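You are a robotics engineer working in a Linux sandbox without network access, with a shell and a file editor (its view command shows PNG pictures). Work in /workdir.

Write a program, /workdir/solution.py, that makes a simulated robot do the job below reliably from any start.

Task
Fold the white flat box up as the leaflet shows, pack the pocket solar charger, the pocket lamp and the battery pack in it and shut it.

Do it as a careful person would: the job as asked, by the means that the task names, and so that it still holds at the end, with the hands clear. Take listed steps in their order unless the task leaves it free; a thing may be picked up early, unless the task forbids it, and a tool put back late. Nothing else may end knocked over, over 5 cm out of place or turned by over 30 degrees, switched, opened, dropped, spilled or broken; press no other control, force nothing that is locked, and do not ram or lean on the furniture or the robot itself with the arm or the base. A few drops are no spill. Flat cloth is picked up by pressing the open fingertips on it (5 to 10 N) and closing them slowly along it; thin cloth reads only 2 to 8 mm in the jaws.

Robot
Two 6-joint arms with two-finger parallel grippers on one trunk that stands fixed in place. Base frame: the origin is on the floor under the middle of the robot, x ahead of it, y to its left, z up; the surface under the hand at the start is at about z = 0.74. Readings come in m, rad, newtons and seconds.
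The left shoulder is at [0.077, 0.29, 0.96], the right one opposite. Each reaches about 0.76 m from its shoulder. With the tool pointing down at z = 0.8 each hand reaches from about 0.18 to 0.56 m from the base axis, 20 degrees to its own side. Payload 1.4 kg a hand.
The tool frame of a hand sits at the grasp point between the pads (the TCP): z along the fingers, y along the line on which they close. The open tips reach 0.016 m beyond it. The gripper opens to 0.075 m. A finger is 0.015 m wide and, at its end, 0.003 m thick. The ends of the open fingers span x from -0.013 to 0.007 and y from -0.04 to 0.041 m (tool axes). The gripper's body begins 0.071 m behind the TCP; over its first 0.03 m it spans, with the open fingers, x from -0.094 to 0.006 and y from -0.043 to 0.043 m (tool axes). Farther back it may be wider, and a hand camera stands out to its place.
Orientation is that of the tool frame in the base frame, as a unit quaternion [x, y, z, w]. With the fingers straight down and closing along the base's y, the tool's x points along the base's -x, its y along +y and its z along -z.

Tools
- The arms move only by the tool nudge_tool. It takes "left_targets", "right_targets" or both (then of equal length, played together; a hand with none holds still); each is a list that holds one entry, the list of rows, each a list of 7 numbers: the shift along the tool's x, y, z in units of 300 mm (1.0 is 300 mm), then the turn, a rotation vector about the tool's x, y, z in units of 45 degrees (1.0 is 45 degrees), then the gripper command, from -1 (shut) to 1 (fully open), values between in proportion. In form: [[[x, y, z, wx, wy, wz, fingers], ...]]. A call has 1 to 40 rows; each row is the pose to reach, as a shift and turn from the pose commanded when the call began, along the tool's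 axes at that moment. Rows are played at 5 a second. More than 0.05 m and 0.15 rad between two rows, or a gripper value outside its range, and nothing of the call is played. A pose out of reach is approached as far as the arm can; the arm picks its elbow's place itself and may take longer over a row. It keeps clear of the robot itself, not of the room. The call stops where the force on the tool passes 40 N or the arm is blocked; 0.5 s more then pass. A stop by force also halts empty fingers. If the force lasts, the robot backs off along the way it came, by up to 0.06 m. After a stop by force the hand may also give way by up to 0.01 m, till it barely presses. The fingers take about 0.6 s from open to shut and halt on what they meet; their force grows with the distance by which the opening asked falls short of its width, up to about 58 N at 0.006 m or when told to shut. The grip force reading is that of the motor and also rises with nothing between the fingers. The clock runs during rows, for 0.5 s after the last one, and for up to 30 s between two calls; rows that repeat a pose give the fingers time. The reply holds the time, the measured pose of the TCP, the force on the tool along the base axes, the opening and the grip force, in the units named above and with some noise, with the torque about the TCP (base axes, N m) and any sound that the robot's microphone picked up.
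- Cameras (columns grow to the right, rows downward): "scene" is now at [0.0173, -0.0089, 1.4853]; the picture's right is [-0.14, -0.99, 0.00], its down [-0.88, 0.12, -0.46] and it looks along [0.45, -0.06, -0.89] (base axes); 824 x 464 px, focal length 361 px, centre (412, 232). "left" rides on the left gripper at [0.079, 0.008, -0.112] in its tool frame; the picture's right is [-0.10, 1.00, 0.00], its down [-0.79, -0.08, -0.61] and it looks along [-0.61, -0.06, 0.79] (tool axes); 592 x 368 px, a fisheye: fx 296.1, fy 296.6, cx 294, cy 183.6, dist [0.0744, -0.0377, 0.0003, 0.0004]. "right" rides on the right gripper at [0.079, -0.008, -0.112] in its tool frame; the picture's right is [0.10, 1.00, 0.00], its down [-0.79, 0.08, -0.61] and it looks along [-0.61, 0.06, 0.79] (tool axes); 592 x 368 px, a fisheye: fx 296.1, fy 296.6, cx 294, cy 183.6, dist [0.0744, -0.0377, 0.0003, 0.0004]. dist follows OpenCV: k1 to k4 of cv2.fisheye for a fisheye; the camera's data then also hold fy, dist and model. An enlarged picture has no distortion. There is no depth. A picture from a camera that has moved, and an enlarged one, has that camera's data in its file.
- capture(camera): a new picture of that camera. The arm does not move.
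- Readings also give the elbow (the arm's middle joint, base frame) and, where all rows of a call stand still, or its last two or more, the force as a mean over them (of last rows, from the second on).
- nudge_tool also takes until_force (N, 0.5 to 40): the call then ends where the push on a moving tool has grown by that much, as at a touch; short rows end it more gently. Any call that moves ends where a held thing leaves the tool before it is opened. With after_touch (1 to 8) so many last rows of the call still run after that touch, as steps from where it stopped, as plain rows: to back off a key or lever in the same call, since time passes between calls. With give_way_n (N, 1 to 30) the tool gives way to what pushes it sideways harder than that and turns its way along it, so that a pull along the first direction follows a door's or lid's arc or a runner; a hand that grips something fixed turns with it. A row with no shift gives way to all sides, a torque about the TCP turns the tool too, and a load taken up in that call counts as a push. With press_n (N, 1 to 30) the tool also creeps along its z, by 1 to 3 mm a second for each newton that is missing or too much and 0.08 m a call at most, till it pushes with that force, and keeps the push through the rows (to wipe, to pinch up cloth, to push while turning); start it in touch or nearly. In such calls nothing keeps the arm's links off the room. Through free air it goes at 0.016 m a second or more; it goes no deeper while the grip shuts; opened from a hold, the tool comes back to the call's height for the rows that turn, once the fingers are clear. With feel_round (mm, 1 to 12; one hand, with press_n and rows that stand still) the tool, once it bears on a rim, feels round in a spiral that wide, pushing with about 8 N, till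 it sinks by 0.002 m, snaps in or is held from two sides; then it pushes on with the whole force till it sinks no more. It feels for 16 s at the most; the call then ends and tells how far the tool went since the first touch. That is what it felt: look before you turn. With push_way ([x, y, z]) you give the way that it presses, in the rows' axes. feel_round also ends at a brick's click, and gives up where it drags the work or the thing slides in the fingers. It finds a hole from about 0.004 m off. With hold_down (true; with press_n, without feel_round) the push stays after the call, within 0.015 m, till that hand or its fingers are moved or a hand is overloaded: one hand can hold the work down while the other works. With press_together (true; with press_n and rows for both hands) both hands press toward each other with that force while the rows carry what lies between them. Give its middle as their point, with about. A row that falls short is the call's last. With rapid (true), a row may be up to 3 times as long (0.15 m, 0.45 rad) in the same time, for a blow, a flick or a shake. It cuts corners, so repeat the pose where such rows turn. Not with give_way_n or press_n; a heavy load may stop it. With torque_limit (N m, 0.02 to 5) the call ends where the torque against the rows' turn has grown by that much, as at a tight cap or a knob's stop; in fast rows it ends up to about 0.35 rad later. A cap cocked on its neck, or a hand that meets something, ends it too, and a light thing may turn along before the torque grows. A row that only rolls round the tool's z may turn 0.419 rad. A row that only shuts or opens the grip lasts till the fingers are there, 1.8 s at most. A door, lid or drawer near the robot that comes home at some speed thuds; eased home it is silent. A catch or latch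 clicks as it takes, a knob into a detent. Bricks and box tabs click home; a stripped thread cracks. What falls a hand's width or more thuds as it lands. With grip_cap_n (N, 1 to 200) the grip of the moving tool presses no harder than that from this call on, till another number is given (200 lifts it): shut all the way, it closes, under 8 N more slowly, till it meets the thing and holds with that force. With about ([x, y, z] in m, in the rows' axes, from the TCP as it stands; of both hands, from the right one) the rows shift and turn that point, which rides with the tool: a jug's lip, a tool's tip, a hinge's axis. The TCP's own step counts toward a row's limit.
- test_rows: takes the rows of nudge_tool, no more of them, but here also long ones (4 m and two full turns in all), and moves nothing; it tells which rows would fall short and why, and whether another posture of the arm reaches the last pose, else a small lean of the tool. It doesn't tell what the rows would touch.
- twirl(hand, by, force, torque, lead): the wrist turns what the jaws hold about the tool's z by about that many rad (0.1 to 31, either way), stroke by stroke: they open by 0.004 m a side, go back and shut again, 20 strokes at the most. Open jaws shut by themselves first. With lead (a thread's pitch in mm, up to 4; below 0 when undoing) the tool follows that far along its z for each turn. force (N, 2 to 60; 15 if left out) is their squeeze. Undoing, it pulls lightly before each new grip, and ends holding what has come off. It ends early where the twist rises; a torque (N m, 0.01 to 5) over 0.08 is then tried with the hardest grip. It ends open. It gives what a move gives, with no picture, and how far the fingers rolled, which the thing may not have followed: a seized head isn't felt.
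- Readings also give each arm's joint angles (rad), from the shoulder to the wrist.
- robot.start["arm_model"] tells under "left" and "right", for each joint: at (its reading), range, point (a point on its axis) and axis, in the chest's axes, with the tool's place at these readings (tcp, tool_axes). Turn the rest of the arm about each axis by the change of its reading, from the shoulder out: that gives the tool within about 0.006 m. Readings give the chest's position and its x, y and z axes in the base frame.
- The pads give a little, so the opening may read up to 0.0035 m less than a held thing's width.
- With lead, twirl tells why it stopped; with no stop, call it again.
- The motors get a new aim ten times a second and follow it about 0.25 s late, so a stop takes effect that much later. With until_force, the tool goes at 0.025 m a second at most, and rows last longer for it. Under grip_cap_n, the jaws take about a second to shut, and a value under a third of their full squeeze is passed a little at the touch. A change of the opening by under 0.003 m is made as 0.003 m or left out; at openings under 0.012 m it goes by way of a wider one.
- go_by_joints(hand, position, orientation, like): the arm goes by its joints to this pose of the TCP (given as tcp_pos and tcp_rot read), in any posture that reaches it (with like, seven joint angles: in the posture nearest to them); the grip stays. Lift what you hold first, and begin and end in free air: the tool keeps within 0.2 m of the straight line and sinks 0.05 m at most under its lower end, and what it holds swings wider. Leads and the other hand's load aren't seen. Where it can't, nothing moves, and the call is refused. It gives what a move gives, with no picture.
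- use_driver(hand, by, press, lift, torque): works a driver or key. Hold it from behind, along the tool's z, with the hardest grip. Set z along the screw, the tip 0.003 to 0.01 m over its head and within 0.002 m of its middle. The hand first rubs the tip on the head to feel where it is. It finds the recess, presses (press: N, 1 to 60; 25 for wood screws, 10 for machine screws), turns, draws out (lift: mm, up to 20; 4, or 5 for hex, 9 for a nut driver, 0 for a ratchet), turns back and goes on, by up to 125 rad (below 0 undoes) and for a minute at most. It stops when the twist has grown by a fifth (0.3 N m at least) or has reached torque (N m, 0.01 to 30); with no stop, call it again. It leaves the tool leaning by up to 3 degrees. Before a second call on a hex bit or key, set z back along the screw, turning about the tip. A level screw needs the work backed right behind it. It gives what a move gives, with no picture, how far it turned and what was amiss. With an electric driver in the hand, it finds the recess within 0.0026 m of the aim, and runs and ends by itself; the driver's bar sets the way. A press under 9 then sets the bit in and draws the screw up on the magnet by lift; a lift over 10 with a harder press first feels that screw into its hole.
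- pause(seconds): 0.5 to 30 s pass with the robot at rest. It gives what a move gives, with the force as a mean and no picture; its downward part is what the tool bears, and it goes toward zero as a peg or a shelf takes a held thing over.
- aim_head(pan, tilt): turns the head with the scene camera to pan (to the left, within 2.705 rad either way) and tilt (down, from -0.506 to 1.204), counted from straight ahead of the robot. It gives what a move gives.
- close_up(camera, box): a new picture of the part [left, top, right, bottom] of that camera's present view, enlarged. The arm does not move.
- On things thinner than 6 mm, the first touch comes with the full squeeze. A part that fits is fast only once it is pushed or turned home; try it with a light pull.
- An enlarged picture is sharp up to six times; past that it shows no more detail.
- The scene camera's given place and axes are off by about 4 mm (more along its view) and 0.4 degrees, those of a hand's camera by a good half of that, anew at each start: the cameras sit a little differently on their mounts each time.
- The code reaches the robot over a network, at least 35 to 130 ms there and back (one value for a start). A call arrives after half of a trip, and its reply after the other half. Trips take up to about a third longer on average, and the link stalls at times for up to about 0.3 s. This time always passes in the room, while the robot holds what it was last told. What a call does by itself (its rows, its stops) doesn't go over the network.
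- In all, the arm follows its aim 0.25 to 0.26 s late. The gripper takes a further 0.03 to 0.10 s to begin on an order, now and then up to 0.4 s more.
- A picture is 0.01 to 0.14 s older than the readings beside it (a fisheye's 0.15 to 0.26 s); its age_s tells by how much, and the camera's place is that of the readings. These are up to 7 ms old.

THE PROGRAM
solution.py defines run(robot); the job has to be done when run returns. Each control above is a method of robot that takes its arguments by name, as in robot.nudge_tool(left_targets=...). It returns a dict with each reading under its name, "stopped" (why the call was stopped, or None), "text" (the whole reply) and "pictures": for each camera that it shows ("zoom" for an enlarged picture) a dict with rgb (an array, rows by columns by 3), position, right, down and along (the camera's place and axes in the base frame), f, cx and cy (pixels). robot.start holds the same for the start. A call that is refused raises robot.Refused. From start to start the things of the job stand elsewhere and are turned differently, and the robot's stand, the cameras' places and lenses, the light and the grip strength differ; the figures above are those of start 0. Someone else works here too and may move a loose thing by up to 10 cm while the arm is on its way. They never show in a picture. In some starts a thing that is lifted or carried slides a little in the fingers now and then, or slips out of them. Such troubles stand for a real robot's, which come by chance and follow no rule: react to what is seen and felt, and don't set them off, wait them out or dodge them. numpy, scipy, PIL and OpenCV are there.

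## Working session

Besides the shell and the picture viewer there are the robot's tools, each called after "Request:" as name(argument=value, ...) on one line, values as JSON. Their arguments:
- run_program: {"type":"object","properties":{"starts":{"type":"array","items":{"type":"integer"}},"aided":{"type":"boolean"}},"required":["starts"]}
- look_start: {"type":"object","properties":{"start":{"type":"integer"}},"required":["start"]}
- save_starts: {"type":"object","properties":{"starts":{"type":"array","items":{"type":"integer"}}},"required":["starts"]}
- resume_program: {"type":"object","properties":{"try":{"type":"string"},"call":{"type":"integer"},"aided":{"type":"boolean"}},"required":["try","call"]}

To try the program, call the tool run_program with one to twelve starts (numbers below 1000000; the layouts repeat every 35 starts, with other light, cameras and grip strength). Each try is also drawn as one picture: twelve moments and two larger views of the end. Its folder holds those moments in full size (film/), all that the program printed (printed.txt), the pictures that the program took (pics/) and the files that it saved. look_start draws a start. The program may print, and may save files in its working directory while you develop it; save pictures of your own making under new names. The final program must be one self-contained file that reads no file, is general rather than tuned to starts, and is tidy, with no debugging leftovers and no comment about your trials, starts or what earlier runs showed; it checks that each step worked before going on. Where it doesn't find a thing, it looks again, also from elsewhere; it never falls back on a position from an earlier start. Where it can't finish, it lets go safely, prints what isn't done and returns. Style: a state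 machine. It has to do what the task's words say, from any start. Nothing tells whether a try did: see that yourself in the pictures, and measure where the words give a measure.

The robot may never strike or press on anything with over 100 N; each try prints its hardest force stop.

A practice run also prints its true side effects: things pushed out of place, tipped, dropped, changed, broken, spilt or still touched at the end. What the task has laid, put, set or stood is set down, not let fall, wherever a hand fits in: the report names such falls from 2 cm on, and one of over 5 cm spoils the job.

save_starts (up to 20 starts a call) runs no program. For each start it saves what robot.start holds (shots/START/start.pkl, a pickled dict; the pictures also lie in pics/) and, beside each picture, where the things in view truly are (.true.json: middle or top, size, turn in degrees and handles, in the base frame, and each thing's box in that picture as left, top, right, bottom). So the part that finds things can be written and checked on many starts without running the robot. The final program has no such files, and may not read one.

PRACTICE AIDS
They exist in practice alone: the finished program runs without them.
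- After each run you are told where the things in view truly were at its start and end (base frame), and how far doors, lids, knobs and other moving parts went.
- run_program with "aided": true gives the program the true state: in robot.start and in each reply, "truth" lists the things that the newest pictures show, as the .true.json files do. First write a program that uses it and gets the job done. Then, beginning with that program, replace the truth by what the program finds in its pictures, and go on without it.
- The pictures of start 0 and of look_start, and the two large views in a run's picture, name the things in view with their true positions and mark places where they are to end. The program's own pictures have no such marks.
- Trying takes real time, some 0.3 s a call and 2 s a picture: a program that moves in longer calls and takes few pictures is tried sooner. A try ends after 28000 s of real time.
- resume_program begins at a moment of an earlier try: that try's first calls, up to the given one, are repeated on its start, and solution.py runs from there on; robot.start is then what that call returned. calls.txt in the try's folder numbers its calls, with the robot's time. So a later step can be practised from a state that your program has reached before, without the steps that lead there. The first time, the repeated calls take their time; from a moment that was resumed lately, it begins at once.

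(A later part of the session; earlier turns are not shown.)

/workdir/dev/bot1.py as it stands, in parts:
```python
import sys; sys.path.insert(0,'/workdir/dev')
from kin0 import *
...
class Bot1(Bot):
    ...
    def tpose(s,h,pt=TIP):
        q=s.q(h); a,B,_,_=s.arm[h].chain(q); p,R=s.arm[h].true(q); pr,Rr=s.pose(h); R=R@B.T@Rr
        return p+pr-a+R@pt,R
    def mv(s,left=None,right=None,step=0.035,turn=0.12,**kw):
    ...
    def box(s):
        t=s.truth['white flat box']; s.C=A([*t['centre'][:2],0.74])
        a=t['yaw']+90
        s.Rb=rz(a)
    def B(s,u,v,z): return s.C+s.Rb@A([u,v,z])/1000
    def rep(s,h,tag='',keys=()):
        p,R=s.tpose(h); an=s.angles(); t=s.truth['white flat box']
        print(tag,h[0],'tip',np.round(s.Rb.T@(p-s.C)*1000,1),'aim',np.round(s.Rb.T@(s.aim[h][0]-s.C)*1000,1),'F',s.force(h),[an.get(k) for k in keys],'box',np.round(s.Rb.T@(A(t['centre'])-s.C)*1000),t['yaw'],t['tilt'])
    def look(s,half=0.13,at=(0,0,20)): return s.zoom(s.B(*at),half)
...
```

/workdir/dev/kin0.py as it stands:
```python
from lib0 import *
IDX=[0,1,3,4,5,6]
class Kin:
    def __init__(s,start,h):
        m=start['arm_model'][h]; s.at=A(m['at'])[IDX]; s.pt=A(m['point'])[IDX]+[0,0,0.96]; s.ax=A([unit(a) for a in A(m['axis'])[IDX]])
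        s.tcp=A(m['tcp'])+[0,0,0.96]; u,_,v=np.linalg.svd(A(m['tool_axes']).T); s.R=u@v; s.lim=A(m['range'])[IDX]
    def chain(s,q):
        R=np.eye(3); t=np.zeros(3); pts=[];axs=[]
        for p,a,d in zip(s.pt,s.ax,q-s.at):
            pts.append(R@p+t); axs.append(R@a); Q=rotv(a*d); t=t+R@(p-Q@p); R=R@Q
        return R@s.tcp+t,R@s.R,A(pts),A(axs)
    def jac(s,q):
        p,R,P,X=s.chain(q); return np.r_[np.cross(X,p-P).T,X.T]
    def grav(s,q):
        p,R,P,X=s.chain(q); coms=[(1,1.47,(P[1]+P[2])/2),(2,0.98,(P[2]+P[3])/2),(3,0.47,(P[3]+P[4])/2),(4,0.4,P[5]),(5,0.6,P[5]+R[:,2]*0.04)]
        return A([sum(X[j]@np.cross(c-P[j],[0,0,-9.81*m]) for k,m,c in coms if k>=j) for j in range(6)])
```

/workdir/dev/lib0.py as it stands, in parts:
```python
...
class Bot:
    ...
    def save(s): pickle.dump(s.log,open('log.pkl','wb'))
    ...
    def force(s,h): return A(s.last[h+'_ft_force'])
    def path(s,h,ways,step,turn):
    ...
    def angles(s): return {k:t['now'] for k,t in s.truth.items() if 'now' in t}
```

Request:
run_program(starts=[63], aided=true)

```text
start 63: the program ran to its end; ended at 59 s after 33 calls; force stops 0; side effects: pk box is still touched; picture: runs/012_start63/film.png
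truly, at the start (base frame, m): white flat box middle [0.378, -0.088, 0.741], turned -90.0 degrees; pocket solar charger middle [0.356, 0.105, 0.748], turned 56.0 degrees; white flat box inside top [0.38, -0.088, 0.743], turned -90.0 degrees; pocket lamp middle [0.453, 0.107, 0.749], turned -126.0 degrees; battery pack middle [0.548, 0.113, 0.749], turned -26.0 degrees; white flat box front wall middle [0.299, -0.088, 0.741], turned to -0.0 degrees (shut 90.0, open 0.0); white flat box wall top middle [0.273, -0.088, 0.741], turned to -0.0 degrees (shut 90.0, open 0.0); white flat box inner wall middle [0.248, -0.088, 0.741], turned to -0.0 degrees (shut 90.0, open 0.0); white flat box right front ear middle [0.297, -0.207, 0.741], turned to -0.0 degrees (shut 90.0, open 0.0); white flat box right side middle [0.378, -0.207, 0.741], turned to 0.0 degrees (shut 90.0, open 0.0); white flat box left front ear middle [0.297, 0.031, 0.741], turned to -0.0 degrees (shut 90.0, open 0.0); white flat box back wall middle [0.458, -0.088, 0.741], turned to -0.0 degrees (shut 90.0, open 0.0); white flat box left side middle [0.378, 0.031, 0.741], turned to 0.0 degrees (shut 90.0, open 0.0); white flat box right back ear middle [0.457, -0.207, 0.741], turned to 0.0 degrees (shut 90.0, open 0.0); white flat box left back ear middle [0.457, 0.031, 0.741], turned to 0.0 degrees (shut 90.0, open 0.0); white flat box lid middle [0.532, -0.088, 0.741], turned to -0.0 degrees (shut 90.0, open 0.0)
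truly, at the end (base frame, m): white flat box middle [0.379, -0.088, 0.741], turned -90.0 degrees; pocket solar charger middle [0.356, 0.105, 0.748], turned 56.0 degrees; white flat box inside top [0.381, -0.088, 0.743], turned -90.0 degrees; pocket lamp middle [0.453, 0.107, 0.749], turned -126.0 degrees; battery pack middle [0.548, 0.113, 0.749], turned -26.0 degrees; white flat box left side middle [0.378, 0.031, 0.741], turned to 0.1 degrees (shut 90.0, open 0.0); white flat box right front ear middle [0.3, -0.207, 0.752], turned to 21.9 degrees (shut 90.0, open 0.0); white flat box right side middle [0.38, -0.207, 0.742], turned to 0.0 degrees (shut 90.0, open 0.0); white flat box left back ear middle [0.457, 0.032, 0.742], turned to 0.1 degrees (shut 90.0, open 0.0); white flat box left front ear middle [0.296, 0.031, 0.742], turned to 0.0 degrees (shut 90.0, open 0.0); white flat box front wall middle [0.3, -0.088, 0.742], turned to 0.0 degrees (shut 90.0, open 0.0); white flat box back wall middle [0.458, -0.087, 0.741], turned to 0.1 degrees (shut 90.0, open 0.0); white flat box wall top middle [0.274, -0.089, 0.742], turned to -0.0 degrees (shut 90.0, open 0.0); white flat box right back ear middle [0.459, -0.206, 0.742], turned to 0.1 degrees (shut 90.0, open 0.0); white flat box inner wall middle [0.248, -0.089, 0.742], turned to -0.0 degrees (shut 90.0, open 0.0); white flat box left lid wing middle [0.534, 0.022, 0.742], turned to 0.0 degrees (shut 90.0, open 0.0)
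truly, parts that move: white flat box front wall turns from 90 (shut) to 0 (open) degrees: -0 at the start, -0 to -0 on the way, 0 at the end; white flat box wall top turns from 90 (shut) to 0 (open) degrees: -0 at the start, -0 to -0 on the way, -0 at the end; white flat box inner wall turns from 90 (shut) to 0 (open) degrees: -0 at the start, -0 to -0 on the way, -0 at the end; white flat box right front ear turns from 90 (shut) to 0 (open) degrees: -0 at the start, -0 to 52.2 on the way, 21.9 at the end; white flat box right side turns from 90 (shut) to 0 (open) degrees: 0 at the start, 0 to 0.2 on the way, 0 at the end; white flat box left front ear turns from 90 (shut) to 0 (open) degrees: -0 at the start, -0 to -0 on the way, 0 at the end; white flat box back wall turns from 90 (shut) to 0 (open) degrees: -0 at the start, -0 to 0.1 on the way, 0.1 at the end; white flat box left side turns from 90 (shut) to 0 (open) degrees: 0 at the start, 0 to 0.1 on the way, 0.1 at the end
 -108.0,-2.1(-5.2,0.1) -0.0 side 0.0
4 -107.3,1.6(-2.8,-0.9) 3.3 side 0.2
8 -107.1,5.6(-3.9,-0.5) 7.4 side 0.2
13 -106.3,10.3(-5.1,0.0) 11.9 side 0.2
18 -104.7,16.1(-3.8,0.5) 17.6 side 0.1
24 -102.8,20.8(-3.9,-0.1) 22.7 side 0.0
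30 -100.8,25.3(-3.8,-0.3) 27.3 side -0.0
36 -96.9,31.7(-4.0,1.6) 35.0 side -0.0
42 -93.7,36.0(-3.1,0.3) 39.8 side -0.0
48 -89.8,40.4(-4.2,1.4) 46.0 side -0.0
54 -85.0,44.3(-3.7,2.4) 52.2 side -0.0
off -110.3,48.4(-0.6,-0.1) 21.9 side -0.0
  TEXT right hand out of reach, approached as far as the arm can: row 4 (row 4: the arm would meet the robot's body; short by 0.011 m and 0.07 rad)
under -71.5,64.9(-0.2,0.9) 21.9 side -0.0
in -56.4,67.9(-1.5,0.6) 21.9 side -0.0
  off -94.3,65.4(0.8,0.2) 21.9 side -0.0
in -46.1,66.2(-2.5,0.4) 21.9 side -0.0
  off -84.1,62.8(0.2,-0.4) 21.9 side -0.0
in -36.5,66.1(-0.8,-0.4) 21.9 side -0.0
  off -74.6,61.8(0.1,0.5) 21.9 side -0.0
in -25.1,64.3(-0.3,0.9) 21.9 side -0.0
  off -65.1,59.0(0.9,0.6) 21.9 side -0.0
in -14.7,63.4(-1.3,0.3) 21.9 side -0.0
  off -54.6,57.9(0.5,-0.5) 21.9 side -0.0
in -3.7,62.1(0.6,-0.4) 21.9 side -0.0
  off -44.0,57.1(1.2,-0.2) 21.9 side -0.0
wait -44.8,56.5(0.6,-0.9) 21.9 side 0.0
```

```bash
cd /workdir; cat > dev/e10.py <<'E'
import sys; sys.path.insert(0,'/workdir/dev')
from bot1 import *
def run(robot):
    b=Bot1(robot); b.box(); B=b.B; K='right side'
    Rh=rx(-25)@rz(-90)@DOWN
    b.mv(left=[(B(0,30,80),Rh,1),(B(0,30,15),Rh)],right=[(B(0,-152,120),rx(10)@DOWN,-1)])
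    b.mv(left=[(B(0,30,3),Rh),(B(0,30,3),Rh,1,[0,-3,-24])],step=0.004)
    b.look()
    for name,R,g,push,pt in [('y5',rx(5)@DOWN,-1,14,[0,0.002,0]),('pad7',rx(7)@DOWN,1,12,[0,-.038,0]),('pad7',rx(7)@DOWN,1,17,[0,-.038,0]),('y-10',rx(-10)@DOWN,-1,15,[0,0.002,0])]:
        off=-R@A(pt); P=lambda u,v,z:B(u,v,z)+off
        b.mv(right=[(P(0,-150,50),R,g),(P(0,-150,12),R)])
        b.mv(right=[(P(0,-150,-1),R,g,[0,0,-2]),(P(0,-141,-1),R,g,[0,1,-3]),(P(0,-139,-1),R,g,[0,5,-4]),(P(0,-137,-1),R,g,[0,push,-3])],step=0.004)
        o=[]
        def rec():
            p=(b.tpose('right')[0]-off-b.C)*1000; F=b.force('right'); t=np.radians(b.angles()[K])
            o.append('%.1f,%.1f(H%.0f,S%.1f) %.1f'%(p[1],p[2],-F[1]*np.cos(t)+F[2]*np.sin(t),-F[1]*np.sin(t)-F[2]*np.cos(t),b.angles()[K])); return p
        p0=p=rec(); ok=True
        for a in (3,7,11,15,20,25,30,36,42,48,54):
            t=np.radians(a); F=push*A([0,np.cos(t),-np.sin(t)])+(1+min(a/30,1)*5)*A([0,np.sin(t),np.cos(t)])
            b.mv(right=[(P(0,-92-45*np.cos(t),-1.5+45*np.sin(t)),R,g,F)]); p=rec()
            if a>6 and b.angles()[K]<2: ok=False; break
        print(name,push,' | '.join(o))
        if ok: b.look(0.08,(0,-120,10))
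        b.mv(right=[(P(0,p[1],p[2]),R),(P(0,-160,p[2]+3),R)]); print('  off',b.angles()[K])
        if b.angles()[K]>8: break
    if b.angles()[K]>8:
        R=rx(40)@DOWN
        b.mv(right=[(B(0,-165,30),R,-1),(B(0,-155,10),R)]); b.mv(right=[(B(0,-150,2),R),(B(0,-135,2),R),(B(0,-120,22),R,-1,[0,3,3])],step=0.006); b.rep('right','under',[K])
        for v in (-110,-100,-90,-80,-70):
            b.mv(right=[(B(0,v,28),R,-1,[0,6,0])],step=0.01); b.rep('right','in',[K])
            b.mv(right=[(B(0,-135,15),R)],step=0.01); print('off',b.angles()[K])
    b.save()
E
cp dev/e10.py solution.py
```

```text
(no output)
```

Request:
run_program(starts=[63], aided=true)

```text
start 63: the program ran to its end; ended at 41 s after 30 calls; force stops 0; side effects: pk box is still touched; picture: runs/013_start63/film.png
truly, at the start (base frame, m): white flat box middle [0.378, -0.088, 0.741], turned -90.0 degrees; pocket solar charger middle [0.356, 0.105, 0.748], turned 56.0 degrees; white flat box inside top [0.38, -0.088, 0.743], turned -90.0 degrees; pocket lamp middle [0.453, 0.107, 0.749], turned -126.0 degrees; battery pack middle [0.548, 0.113, 0.749], turned -26.0 degrees; white flat box front wall middle [0.299, -0.088, 0.741], turned to -0.0 degrees (shut 90.0, open 0.0); white flat box wall top middle [0.273, -0.088, 0.741], turned to -0.0 degrees (shut 90.0, open 0.0); white flat box inner wall middle [0.248, -0.088, 0.741], turned to -0.0 degrees (shut 90.0, open 0.0); white flat box right front ear middle [0.297, -0.207, 0.741], turned to -0.0 degrees (shut 90.0, open 0.0); white flat box right side middle [0.378, -0.207, 0.741], turned to 0.0 degrees (shut 90.0, open 0.0); white flat box left front ear middle [0.297, 0.031, 0.741], turned to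 -0.0 degrees (shut 90.0, open 0.0); white flat box back wall middle [0.458, -0.088, 0.741], turned to -0.0 degrees (shut 90.0, open 0.0); white flat box left side middle [0.378, 0.031, 0.741], turned to 0.0 degrees (shut 90.0, open 0.0); white flat box right back ear middle [0.457, -0.207, 0.741], turned to 0.0 degrees (shut 90.0, open 0.0); white flat box left back ear middle [0.457, 0.031, 0.741], turned to 0.0 degrees (shut 90.0, open 0.0); white flat box lid middle [0.532, -0.088, 0.741], turned to -0.0 degrees (shut 90.0, open 0.0)
truly, at the end (base frame, m): white flat box middle [0.378, -0.088, 0.741], turned -90.0 degrees; pocket solar charger middle [0.356, 0.105, 0.748], turned 56.0 degrees; white flat box inside top [0.38, -0.088, 0.743], turned -90.0 degrees; pocket lamp middle [0.453, 0.107, 0.749], turned -126.0 degrees; battery pack middle [0.548, 0.113, 0.749], turned -26.0 degrees; white flat box right side middle [0.378, -0.192, 0.763], turned to 69.6 degrees (shut 90.0, open 0.0); white flat box left side middle [0.378, 0.031, 0.741], turned to 0.1 degrees (shut 90.0, open 0.0); white flat box right back ear middle [0.457, -0.193, 0.762], turned to -1.3 degrees (shut 90.0, open 0.0); white flat box front wall middle [0.299, -0.088, 0.742], turned to 0.0 degrees (shut 90.0, open 0.0); white flat box right front ear middle [0.296, -0.193, 0.762], turned to -1.2 degrees (shut 90.0, open 0.0); white flat box back wall middle [0.458, -0.088, 0.741], turned to 0.1 degrees (shut 90.0, open 0.0); white flat box wall top middle [0.273, -0.088, 0.742], turned to -0.0 degrees (shut 90.0, open 0.0); white flat box left back ear middle [0.457, 0.031, 0.742], turned to 0.1 degrees (shut 90.0, open 0.0); white flat box left front ear middle [0.297, 0.031, 0.742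], turned to 0.0 degrees (shut 90.0, open 0.0); white flat box inner wall middle [0.248, -0.088, 0.742], turned to -0.0 degrees (shut 90.0, open 0.0); white flat box lid middle [0.532, -0.088, 0.742], turned to -0.0 degrees (shut 90.0, open 0.0)
truly, parts that move: white flat box front wall turns from 90 (shut) to 0 (open) degrees: -0 at the start, -0 to -0 on the way, 0 at the end; white flat box wall top turns from 90 (shut) to 0 (open) degrees: -0 at the start, -0 to -0 on the way, -0 at the end; white flat box inner wall turns from 90 (shut) to 0 (open) degrees: -0 at the start, -0 to -0 on the way, -0 at the end; white flat box right front ear turns from 90 (shut) to 0 (open) degrees: -0 at the start, -2.4 to -0 on the way, -1.2 at the end; white flat box right side turns from 90 (shut) to 0 (open) degrees: 0 at the start, 0 to 135.6 on the way, 69.6 at the end; white flat box left front ear turns from 90 (shut) to 0 (open) degrees: -0 at the start, -0 to -0 on the way, 0 at the end; white flat box back wall turns from 90 (shut) to 0 (open) degrees: -0 at the start, -0 to 0.1 on the way, 0.1 at the end; white flat box left side turns from 90 (shut) to 0 (open) degrees: 0 at the start, 0 to 0.1 on the way, 0.1 at the end
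y5 14 -135.2,-2.0(H17,S-3.9) -0.0 | -135.5,-0.8(H14,S0.2) 0.6 | -135.5,2.6(H14,S2.5) 5.2 | -135.1,5.2(H14,S1.9) 8.4 | -134.3,8.1(H13,S3.3) 12.3 | -133.5,11.2(H13,S4.0) 15.9 | -132.1,14.6(H14,S3.3) 21.1 | -128.4,22.2(H14,S3.4) 31.8 | -89.9,30.5(H0,S-0.2) 12.6 | -62.1,35.4(H-0,S0.3) 12.6 | -59.7,35.0(H1,S-0.6) 12.6 | -60.7,33.9(H1,S-0.6) 12.6
  off 12.6
under r tip [  -1.  -122.7   24.2] aim [   0. -120.   22.] F [-0.6 -5.9  0.7] [47.2] box [0. 0. 1.] -90.0 0
in r tip [  -1.7 -105.9   28.7] aim [   0. -110.   28.] F [-1.9 -2.7 -0.1] [73.2] box [0. 0. 1.] -90.0 0
off 34.4
in r tip [ -1.2 -96.6  28.1] aim [   0. -100.   28.] F [ 2.1 -4.8 -2.1] [91.0] box [0. 0. 1.] -90.0 0
off 43.5
in r tip [ -1.8 -80.6  31.1] aim [  0. -90.  28.] F [-0.9 -2.4 -0.3] [117.6] box [0. 0. 1.] -90.0 0
off 58.0
in r tip [ -2.5 -73.4  30.3] aim [  0. -80.  28.] F [ 0.6 -3.5 -0.3] [128.1] box [0. 0. 1.] -90.0 0
off 64.1
in r tip [ -1.6 -65.5  30.4] aim [  0. -70.  28.] F [-1.8 -3.4  0.9] [135.6] box [0. 0. 1.] -90.0 0
off 69.6
```

```bash
cd /workdir; ls; ls dev runs; wc -l dev/*.py; cat dev/lib0.py dev/kin0.py dev/bot1.py
```

```text
dev
pics
runs
shots
solution.py
start0
tab.py
dev:
__pycache__
bot1.py
cal1.py
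cal2.py
cal3.py
e1.py
e10.py
e2.py
e3.py
e4.py
e5.py
e6.py
e7.py
e8.py
e9.py
g1.py
kin0.py
lib0.py
model0.py
mont.py
rect.py
stiff.py

runs:
003_start0
004_start0
005_start28
005_start63
006_start63
007_start63
008_start63
009_start63
010_start63
011_start63
012_start63
013_start63
   67 dev/bot1.py
   21 dev/cal1.py
   20 dev/cal2.py
   21 dev/cal3.py
   14 dev/e1.py
   32 dev/e10.py
   19 dev/e2.py
   14 dev/e3.py
   26 dev/e4.py
   17 dev/e5.py
   24 dev/e6.py
   28 dev/e7.py
   31 dev/e8.py
   28 dev/e9.py
   13 dev/g1.py
   16 dev/kin0.py
   76 dev/lib0.py
   87 dev/model0.py
   12 dev/mont.py
   36 dev/rect.py
   17 dev/stiff.py
  619 total
import numpy as np, cv2, os, sys, time, pickle
from scipy.spatial.transform import Rotation as Rot
np.set_printoptions(precision=4,suppress=True,linewidth=200)
A=np.array
def unit(v): v=A(v,float); return v/np.linalg.norm(v)
def rotv(v): return Rot.from_rotvec(A(v,float)).as_matrix()
def rz(d): return rotv([0,0,np.radians(d)])
def ry(d): return rotv([0,np.radians(d),0])
def rx(d): return rotv([np.radians(d),0,0])
def logr(R): return Rot.from_matrix(R).as_rotvec()
DOWN=np.diag([-1.,1,-1])
class Bot:
    def __init__(s,robot,cmd=None):
        s.r=robot; s.last=robot.start; s.log=[]
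        s.cmd={h:s.pose(h) for h in ('left','right')}
        s.grip={h:2*s.last[h+'_grip_width']/0.075-1 for h in ('left','right')}
        for h in s.grip: s.grip[h]=float(np.clip(s.grip[h],-1,1))
        s.truth={}
        s.note(s.last,'start')
    def note(s,r,tag=''):
        if 'left_tcp_pos' in r: s.last=r
        for t in r.get('truth') or []: s.truth[t['name'].replace('white flat box ','')]=t
        d={k:v for k,v in r.items() if k!='pictures'}; d['tag']=tag; d['cmd']=dict(s.cmd)
        s.log.append(d)
        return r
    def save(s): pickle.dump(s.log,open('log.pkl','wb'))
    def pose(s,h): return A(s.last[h+'_tcp_pos'],float),Rot.from_quat(s.last[h+'_tcp_rot']).as_matrix()
    def force(s,h): return A(s.last[h+'_ft_force'])
    def path(s,h,ways,step,turn):
        p,R=s.cmd[h]; g=s.grip[h]; out=[]
        for w in ways:
            q=p if w[0] is None else A(w[0],float); Q=R if w[1] is None else w[1]
            g2=w[2] if len(w)>2 and w[2] is not None else g
            v=logr(R.T@Q)
            n=max(1,int(np.ceil(max(np.linalg.norm(q-p)/step,np.linalg.norm(v)/turn)-1e-9)))
            for k in range(1,n+1): out.append((p+(q-p)*k/n,R@rotv(v*k/n),g2))
            p,R,g=q,Q,g2
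        return out
    def rows(s,h,poses):
        p,R=s.cmd[h]
        return [[*map(float,R.T@(q-p)/0.3),*map(float,logr(R.T@Q)/(np.pi/4)),float(g)] for q,Q,g in poses]
    def go(s,left=None,right=None,step=0.04,turn=0.13,tag='',**kw):
        P={h:s.path(h,w,step,turn) for h,w in (('left',left),('right',right)) if w}
        n=max(map(len,P.values()))
        for h in P: P[h]+= [P[h][-1]]*(n-len(P[h]))
        i=0
        while i<n:
            j=min(n,i+40)
            for h in P:
                for k in range(i,j):
                    if np.linalg.norm(logr(s.cmd[h][1].T@P[h][k][1]))>3.0: j=k; break
            r=s.r.nudge_tool(**{h+'_targets':[s.rows(h,P[h][i:j])] for h in P},**kw)
            for h in P: s.cmd[h]=P[h][j-1][:2]; s.grip[h]=P[h][j-1][2]
            s.note(r,tag)
            if r['stopped']:
                print('STOP',tag,r['stopped'])
                for h in P: s.cmd[h]=s.pose(h)
                break
            if 'press_n' in kw:
                for h in P:
                    p,R=s.pose(h); c=s.cmd[h][0]
                    s.cmd[h]=(c+R[:,2]*((p-c)@R[:,2]),s.cmd[h][1])
            i=j
        return r
    def show(s,h,tag=''):
        p,R=s.pose(h); c,C=s.cmd[h]
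        print(tag,h,'p',p,'err mm',np.round((p-c)*1000,1),'rot',np.round(np.degrees(logr(R@C.T)),1),'F',s.force(h),'w',s.last[h+'_grip_width'])
    def shot(s,cam='scene'): return s.note(s.r.capture(camera=cam),'shot')['pictures'][cam]
    def zoom(s,P,half,ref=None):
        c=ref or s.scene
        d=A(P)-c['position']; z=d@c['along']
        u=c['cx']+c['f']*(d@c['right'])/z; v=c['cy']+c['f']*(d@c['down'])/z
        hh=c['f']*half/z; hw=hh*824/464
        u=np.clip(u,hw,824-hw); v=np.clip(v,hh,464-hh)
        return s.note(s.r.close_up(camera='scene',box=[int(u-hw),int(v-hh),int(u+hw),int(v+hh)]),'zoom')['pictures']['zoom']
    def angles(s): return {k:t['now'] for k,t in s.truth.items() if 'now' in t}
from lib0 import *
IDX=[0,1,3,4,5,6]
class Kin:
    def __init__(s,start,h):
        m=start['arm_model'][h]; s.at=A(m['at'])[IDX]; s.pt=A(m['point'])[IDX]+[0,0,0.96]; s.ax=A([unit(a) for a in A(m['axis'])[IDX]])
        s.tcp=A(m['tcp'])+[0,0,0.96]; u,_,v=np.linalg.svd(A(m['tool_axes']).T); s.R=u@v; s.lim=A(m['range'])[IDX]
    def chain(s,q):
        R=np.eye(3); t=np.zeros(3); pts=[];axs=[]
        for p,a,d in zip(s.pt,s.ax,q-s.at):
            pts.append(R@p+t); axs.append(R@a); Q=rotv(a*d); t=t+R@(p-Q@p); R=R@Q
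        return R@s.tcp+t,R@s.R,A(pts),A(axs)
    def jac(s,q):
        p,R,P,X=s.chain(q); return np.r_[np.cross(X,p-P).T,X.T]
    def grav(s,q):
        p,R,P,X=s.chain(q); coms=[(1,1.47,(P[1]+P[2])/2),(2,0.98,(P[2]+P[3])/2),(3,0.47,(P[3]+P[4])/2),(4,0.4,P[5]),(5,0.6,P[5]+R[:,2]*0.04)]
        return A([sum(X[j]@np.cross(c-P[j],[0,0,-9.81*m]) for k,m,c in coms if k>=j) for j in range(6)])
import sys; sys.path.insert(0,'/workdir/dev')
from kin0 import *
from model0 import PANELS,TH
CAL={'left':A([0.2,0.3,0.5,3.7,-0.4,-2.0, 19.7,2.2,-4.2, 0.8,-0.8,0]),'right':A([0.2,-0.1,0.5,0,0.9,-0.1, 3.6,1.4,-3.3, -0.1,-0.4,0])}
def rot3(a,t):
    c,s=np.cos(t),np.sin(t); x,y,z=a; k=1-c
    return A([[c+x*x*k,x*y*k-z*s,x*z*k+y*s],[x*y*k+z*s,c+y*y*k,y*z*k-x*s],[x*z*k-y*s,y*z*k+x*s,c+z*z*k]])
class Arm(Kin):
    def __init__(s,start,h):
        Kin.__init__(s,start,h); c=CAL[h]; s.dq=np.radians(c[:6]); s.bt=c[6:9]/1000; s.bR=rotv(np.radians(c[9:]))
    def true(s,q):
        p,R,_,_=s.chain(q+s.dq); return s.pt[0]+s.bR@(p-s.pt[0])+s.bt,s.bR@R
    def ik(s,p,R,q):
        p=s.pt[0]+s.bR.T@(p-s.bt-s.pt[0]); R=s.bR.T@R; q=q+s.dq
        for i in range(40):
            a,B,P,X=s.chain(q); e=np.r_[p-a,0.2*logr(R@B.T)]
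            if np.linalg.norm(e)<2e-5: break
            J=np.r_[np.cross(X,a-P).T,0.2*X.T]
            d=np.linalg.solve(J.T@J+1e-5*np.eye(6),J.T@e); q=np.clip(q+d*min(1,0.4/abs(d).max()),s.lim[:,0]+s.dq,s.lim[:,1]+s.dq)
        return q-s.dq,np.linalg.norm(e)
def tool(z,x):
    z=unit(z); x=unit(A(x,float)-z*(z@A(x,float))); return np.c_[x,np.cross(z,x),z]
KP=A([80,80,80,10,10,10.])
TIP=A([0.0,0,0.016])
class Bot1(Bot):
    def __init__(s,robot):
        Bot.__init__(s,robot); s.arm={h:Arm(robot.start if 'arm_model' in robot.start else pickle.load(open('/workdir/shots/28/start.pkl','rb')),h) for h in ('left','right')}
        s.scene=robot.start.get('pictures',{}).get('scene'); s.aim={h:s.tpose(h) for h in s.arm}; s.F={h:np.zeros(3) for h in s.arm}
    def q(s,h): return A(s.last[h+'_joint angles'])[IDX]
    def tpose(s,h,pt=TIP):
        q=s.q(h); a,B,_,_=s.arm[h].chain(q); p,R=s.arm[h].true(q); pr,Rr=s.pose(h); R=R@B.T@Rr
        return p+pr-a+R@pt,R
    def mv(s,left=None,right=None,step=0.035,turn=0.12,**kw):
        # ways of the fingertip, true frame
        W={}
        for h,ways in (('left',left),('right',right)):
            if not ways: continue
            p,R=s.aim[h]; g=s.grip[h]; q=s.q(h); out=[]; worst=0; F=s.F[h]
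            for w in ways:
                p2=p if w[0] is None else A(w[0],float); R2=R if w[1] is None else w[1]; g=w[2] if len(w)>2 and w[2] is not None else g
                F2=A(w[3],float) if len(w)>3 else np.zeros(3)
                v=logr(R.T@R2); n=max(1,int(np.ceil(max(np.linalg.norm(p2-p)/step,np.linalg.norm(v)/turn,np.linalg.norm(F2-F)/5)-1e-9)))
                for k in range(1,n+1):
                    Rk=R@rotv(v*k/n); q,e=s.arm[h].ik(p+(p2-p)*k/n-Rk@TIP,Rk,q); worst=max(worst,e)
                    a,Ra,P,X=s.arm[h].chain(q); tau=np.cross(X,a+Ra@TIP-P)@(F+(F2-F)*k/n)
                    out.append((*s.arm[h].chain(q+tau/KP)[:2],g))
                p,R,F=p2,R2,F2
            s.F[h]=F
            if worst>0.001: print('REACH',h,kw.get('tag',''),round(worst,4),q)
            s.aim[h]=(p,R); W[h]=out
        r=s.go(**W,step=0.049,turn=0.149,**kw)
        if r['stopped']:
            for h in s.arm: s.aim[h]=s.tpose(h); s.F[h]=np.zeros(3); s.cmd[h]=s.pose(h)
        t=r['text']
        for l in t.split('\n'):
            if any(k in l.lower() for k in('click','sound','thud','short','clear')): print('  TEXT',l)
        return r
    def box(s):
        t=s.truth['white flat box']; s.C=A([*t['centre'][:2],0.74])
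        a=t['yaw']+90
        s.Rb=rz(a)
    def B(s,u,v,z): return s.C+s.Rb@A([u,v,z])/1000
    def rep(s,h,tag='',keys=()):
        p,R=s.tpose(h); an=s.angles(); t=s.truth['white flat box']
        print(tag,h[0],'tip',np.round(s.Rb.T@(p-s.C)*1000,1),'aim',np.round(s.Rb.T@(s.aim[h][0]-s.C)*1000,1),'F',s.force(h),[an.get(k) for k in keys],'box',np.round(s.Rb.T@(A(t['centre'])-s.C)*1000),t['yaw'],t['tilt'])
    def look(s,half=0.13,at=(0,0,20)): return s.zoom(s.B(*at),half)
PARK={'left':([0.25,0.35,0.96],DOWN),'right':([0.22,-0.45,0.95],DOWN)}
```

```bash
cd /workdir; cat dev/model0.py dev/rect.py dev/e10.py; ls start0/pics; ls pics 2>/dev/null
```

```text
from lib0 import *
from rect import load,project
TH=0.003
def mirror(h): return h+[(u,-v) for u,v in h[::-1]]
def flipv(p): return [(u,-v) for u,v in p[::-1]]
SIDE=[(-53.5,96.5),(-53.5,141.5),(53.5,141.5),(53.5,96.5)]
FEAR=[(-53.2,100.2),(-110.8,100.2),(-110.8,129.5),(-91.5,139.5),(-53.2,139.5)]
BEAR=[(53.2,139.5),(85.5,139.5),(105,129.5),(105,100.2),(53.2,100.2)]
WING=[(108,92),(109.5,99),(113.8,106),(122.5,114.2),(133.2,121.1),(148.2,128.7),(183,128.7),(197.5,92)]
# name: parent, pivot, axis, outline
PANELS={
 'floor':(None,(0,0),(0,0),mirror([(-56.5,96.5),(56.5,96.5)])),
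 'left side':('floor',(0,96.5),(1,0),SIDE),
 'right side':('floor',(0,-96.5),(-1,0),flipv(SIDE)),
 'left front ear':('left side',(-53.2,120),(0,1),FEAR),
 'right front ear':('right side',(-53.2,-120),(0,1),flipv(FEAR)),
 'left back ear':('left side',(53.2,120),(0,-1),BEAR),
 'right back ear':('right side',(53.2,-120),(0,-1),flipv(BEAR)),
 'front wall':('floor',(-56.5,0),(0,1),mirror([(-101.5,97.8),(-61.5,97.8),(-56.5,96.5)])),
 'wall top':('front wall',(-101.5,0),(0,1),mirror([(-108.4,93.2),(-101.5,93.2)])),
 'inner wall':('wall top',(-108.4,0),(0,1),mirror([(-150.3,35.5),(-153.3,37.8),(-153.3,68.6),(-150.3,71),(-150.3,90.5),(-108.4,93.2)])),
 'back wall':('floor',(56.5,0),(0,-1),mirror([(56.5,96.1),(101.5,96.1)])),
 'lid':('back wall',(101.5,0),(0,-1),mirror([(101.5,92),(204.6,92)])),
 'left lid wing':('lid',(153,92),(1,0),WING),
 'right lid wing':('lid',(153,-92),(-1,0),flipv(WING)),
 'lid flap':('lid',(204.6,0),(0,-1),mirror([(204.6,87),(241.5,75.2)])),
}
SLOTS=[[(-51.5,34.8),(-46.8,34.8),(-46.8,71.4),(-51.5,71.4)]]; SLOTS.append(flipv(SLOTS[0]))
def flatmask(S,us,vs):
    m=np.zeros((len(us),len(vs)),np.uint8)
    f=lambda p:np.round(A([[(v/1000-vs[0])/S,(u/1000-us[0])/S] for u,v in p])*16).astype(np.int32)
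    for n,p in PANELS.items(): cv2.fillPoly(m,[f(p[3])],1,shift=4)
    for p in SLOTS: cv2.fillPoly(m,[f(p)],0,shift=4)
    return m
def outline(ds=4):
    S=0.0002; us=np.arange(-0.17,0.26,S); vs=np.arange(-0.16,0.16,S); m=flatmask(S,us,vs)
    P=[];N=[]
    for poly in [p[3] for p in PANELS.values()]+SLOTS:
        poly=A(poly,float)
        for a,b in zip(poly,np.roll(poly,-1,0)):
            L=np.linalg.norm(b-a); n=int(L/ds)
            if L<5.5: continue
            t=(b-a)/L; nn=A([t[1],-t[0]])
            for k in range(n):
                p=a+(b-a)*(k+0.5)/n
                g=lambda q:m[int(round((q[0]/1000-us[0])/S)),int(round((q[1]/1000-vs[0])/S))]
                for sg in (1,-1):
                    if g(p-sg*nn*1) and not any(g(p+sg*nn*d) for d in (0.8,2,3,4.2)): P.append(p); N.append(sg*nn)
    P=A(P)/1000; return np.c_[P,np.full(len(P),TH)],np.c_[A(N),np.zeros(len(N))]
OP,ON=outline()
def moved(c,x):
    d=dict(c); R=rotv(x[3:]); d['position']=c['position']+x[:3]
    for k in ('right','down','along'): d[k]=R@c[k]
    return d
def camR(c): return np.c_[c['right'],c['down'],c['along']]
def bil(g,uv): 
    uv=(uv-0.5).astype(np.float32); return cv2.remap(g,uv[...,0],uv[...,1],cv2.INTER_LINEAR,borderMode=cv2.BORDER_REPLICATE)
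def edges(g,uv,nrm,rng,thr,mask=None):
    ts=np.arange(-rng-2,rng+2.01,0.5); pr=bil(g,uv[:,None]+nrm[:,None]*ts[None,:,None])
    d=pr[:,:-4]-pr[:,4:]; d=d*(pr[:,:-4]>thr*0.9); tt=ts[2:-2]
    k=np.argmax(d*(1-0.3*(tt/rng)**2),1); k=np.clip(k,1,len(tt)-2); i=np.arange(len(k))
    a,b,c=d[i,k-1],d[i,k],d[i,k+1]; off=tt[k]+0.5*np.clip(0.5*(a-c)/np.minimum(a-2*b+c,-1e-3),-1,1)
    H,W=g.shape; q=uv+nrm*off[:,None]
    ok=(b>thr*0.15)&(q[:,0]>3)&(q[:,0]<W-3)&(q[:,1]>3)&(q[:,1]<H-3)
    if mask is not None: ok&=bil(mask,q)<0.5
    return off,ok
def fitcam(c,C,Rb,x0=None,rngs=(30,22,15,10,6,4,2.5,2),mask=None,prior=(0.03,0.15)):
    g=cv2.GaussianBlur(c['rgb'].min(2).astype(np.float32),(0,0),0.6); thr=0.6*np.percentile(g,97)
    x=np.zeros(6) if x0 is None else x0.copy()
    N=ON@Rb.T; T=np.cross(N,[0,0,1]); P0=C+OP@Rb.T
    for rng in rngs:
        cc=moved(c,x); P=P0.copy(); P[:,2]-=TH*0.6*(((cc['position']-P0)*N).sum(1)>0)
        uv=project(cc,P); t=project(cc,P+T*1e-3)-uv; n=np.c_[t[:,1],-t[:,0]]; n/=np.linalg.norm(n,axis=1)[:,None]
        n*=np.sign(((project(cc,P+N*1e-3)-uv)*n).sum(1))[:,None]
        off,ok=edges(g,uv,n,rng,thr,mask)
        J=np.stack([((project(moved(c,x+e*1e-5),P)-uv)*n).sum(1)/1e-5 for e in np.eye(6)],1)
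        dx=np.zeros(6); W=np.diag([prior[0]**-2]*3+[prior[1]**-2]*3)
        for it in range(8):
            r=off-J@dx; s=max(rng*0.25*(1 if it>2 else 3),0.4); w=ok/(1+(r/s)**2)**2
            H=J.T@(J*w[:,None])+W; dx=np.linalg.solve(H,J.T@(w*off)-W@x)
        x+=dx
    inl=ok&(abs(r)<1)
    return x,inl.sum(),np.sqrt(np.mean(r[inl]**2)),np.linalg.inv(H)
def draw(c,C,Rb):
    im=c['rgb'].copy()
    for u,v in project(c,C+OP@Rb.T): cv2.circle(im,(int((u-.5)*8),int((v-.5)*8)),6,(255,0,0),-1,shift=3)
    return im
import json,cv2,numpy as np,sys
sys.path.insert(0,'/workdir/dev')
from lib0 import *
def load(f):
    c=json.load(open(f[:-4]+'.json')); c={k:(A(v) if isinstance(v,list) else v) for k,v in c.items()}
    c['rgb']=cv2.imread(f)[:,:,::-1].copy(); return c
def project(c,P):
    d=A(P)-c['position']; x=d@c['right']; y=d@c['down']; z=d@c['along']
    if c.get('model')=='fisheye':
        r=np.hypot(x,y); t=np.arctan2(r,z); k=c['dist']; t2=t*t
        s=t*(1+t2*(k[0]+t2*(k[1]+t2*(k[2]+t2*k[3]))))/np.maximum(r,1e-9)
        return np.stack([c['cx']+c['f']*x*s,c['cy']+c['fy']*y*s],-1)
    return np.stack([c['cx']+c['f']*x/z,c['cy']+c['f']*y/z],-1)
if __name__=='__main__':
    S=0.00025; yaw=-2.3; C=A([0.402,-0.12,0.743])
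    us=np.arange(0.27,-0.18,-S); vs=np.arange(0.16,-0.16,-S)
    U,V=np.meshgrid(us,vs,indexing='ij'); P=C+np.stack([U,V,0*U],-1)@rz(yaw).T
    acc=np.zeros(U.shape+(3,)); w=np.zeros(U.shape)
    for n in range(2,8):
        c=load(f'runs/004_start0/pics/00{n}_zoom.png'); uv=(project(c,P)-0.5).astype(np.float32)
        im=cv2.remap(c['rgb'],uv[...,0],uv[...,1],cv2.INTER_LINEAR)
        m=(uv[...,0]>1)&(uv[...,0]<822)&(uv[...,1]>1)&(uv[...,1]<462)
        acc+=im*m[...,None]; w+=m
    im=(acc/np.maximum(w,1)[...,None]).astype(np.uint8)
    cv2.imwrite('pics/rect.png',im[:,:,::-1])
    g=im.min(2); m=(g>125).astype(np.uint8)
    cs,hh=cv2.findContours(m,cv2.RETR_CCOMP,cv2.CHAIN_APPROX_NONE)
    for c in cs:
        if cv2.contourArea(c)>1200:
            p=cv2.approxPolyDP(c,2.5,True)[:,0]
            print(cv2.contourArea(c),[(round(float(us[b])*1000,1),round(float(vs[a])*1000,1)) for a,b in p])
    prof=im[:,540:740].mean((1,2)); prof=cv2.GaussianBlur(prof[:,None],(1,0),sigmaX=1,sigmaY=4)[:,0]
    print([(round(us[i]*1000,1),int(prof[i])) for i in range(20,len(us)-20) if prof[i]==prof[i-14:i+15].min() and 120<prof[i]<np.median(prof[max(0,i-60):i+60])-4])
    for a,b in [(1000,1150),(400,500)]:
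        prof=im[a:b].mean((0,2)); prof=cv2.GaussianBlur(prof[:,None],(1,0),sigmaX=1,sigmaY=4)[:,0]
        print([(round(vs[i]*1000,1),int(prof[i])) for i in range(20,len(vs)-20) if prof[i]==prof[i-14:i+15].min() and 120<prof[i]<np.median(prof[max(0,i-60):i+60])-4])
import sys; sys.path.insert(0,'/workdir/dev')
from bot1 import *
def run(robot):
    b=Bot1(robot); b.box(); B=b.B; K='right side'
    Rh=rx(-25)@rz(-90)@DOWN
    b.mv(left=[(B(0,30,80),Rh,1),(B(0,30,15),Rh)],right=[(B(0,-152,120),rx(10)@DOWN,-1)])
    b.mv(left=[(B(0,30,3),Rh),(B(0,30,3),Rh,1,[0,-3,-24])],step=0.004)
    b.look()
    for name,R,g,push,pt in [('y5',rx(5)@DOWN,-1,14,[0,0.002,0]),('pad7',rx(7)@DOWN,1,12,[0,-.038,0]),('pad7',rx(7)@DOWN,1,17,[0,-.038,0]),('y-10',rx(-10)@DOWN,-1,15,[0,0.002,0])]:
        off=-R@A(pt); P=lambda u,v,z:B(u,v,z)+off
        b.mv(right=[(P(0,-150,50),R,g),(P(0,-150,12),R)])
        b.mv(right=[(P(0,-150,-1),R,g,[0,0,-2]),(P(0,-141,-1),R,g,[0,1,-3]),(P(0,-139,-1),R,g,[0,5,-4]),(P(0,-137,-1),R,g,[0,push,-3])],step=0.004)
        o=[]
        def rec():
            p=(b.tpose('right')[0]-off-b.C)*1000; F=b.force('right'); t=np.radians(b.angles()[K])
            o.append('%.1f,%.1f(H%.0f,S%.1f) %.1f'%(p[1],p[2],-F[1]*np.cos(t)+F[2]*np.sin(t),-F[1]*np.sin(t)-F[2]*np.cos(t),b.angles()[K])); return p
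        p0=p=rec(); ok=True
        for a in (3,7,11,15,20,25,30,36,42,48,54):
            t=np.radians(a); F=push*A([0,np.cos(t),-np.sin(t)])+(1+min(a/30,1)*5)*A([0,np.sin(t),np.cos(t)])
            b.mv(right=[(P(0,-92-45*np.cos(t),-1.5+45*np.sin(t)),R,g,F)]); p=rec()
            if a>6 and b.angles()[K]<2: ok=False; break
        print(name,push,' | '.join(o))
        if ok: b.look(0.08,(0,-120,10))
        b.mv(right=[(P(0,p[1],p[2]),R),(P(0,-160,p[2]+3),R)]); print('  off',b.angles()[K])
        if b.angles()[K]>8: break
    if b.angles()[K]>8:
        R=rx(40)@DOWN
        b.mv(right=[(B(0,-165,30),R,-1),(B(0,-155,10),R)]); b.mv(right=[(B(0,-150,2),R),(B(0,-135,2),R),(B(0,-120,22),R,-1,[0,3,3])],step=0.006); b.rep('right','under',[K])
        for v in (-110,-100,-90,-80,-70):
            b.mv(right=[(B(0,v,28),R,-1,[0,6,0])],step=0.01); b.rep('right','in',[K])
            b.mv(right=[(B(0,-135,15),R)],step=0.01); print('off',b.angles()[K])
    b.save()
000_left.json
000_left.png
000_right.json
000_right.png
000_scene.json
000_scene.png
a.png
m0.png
m1.png
rect.png
z003.png
z004.png
```

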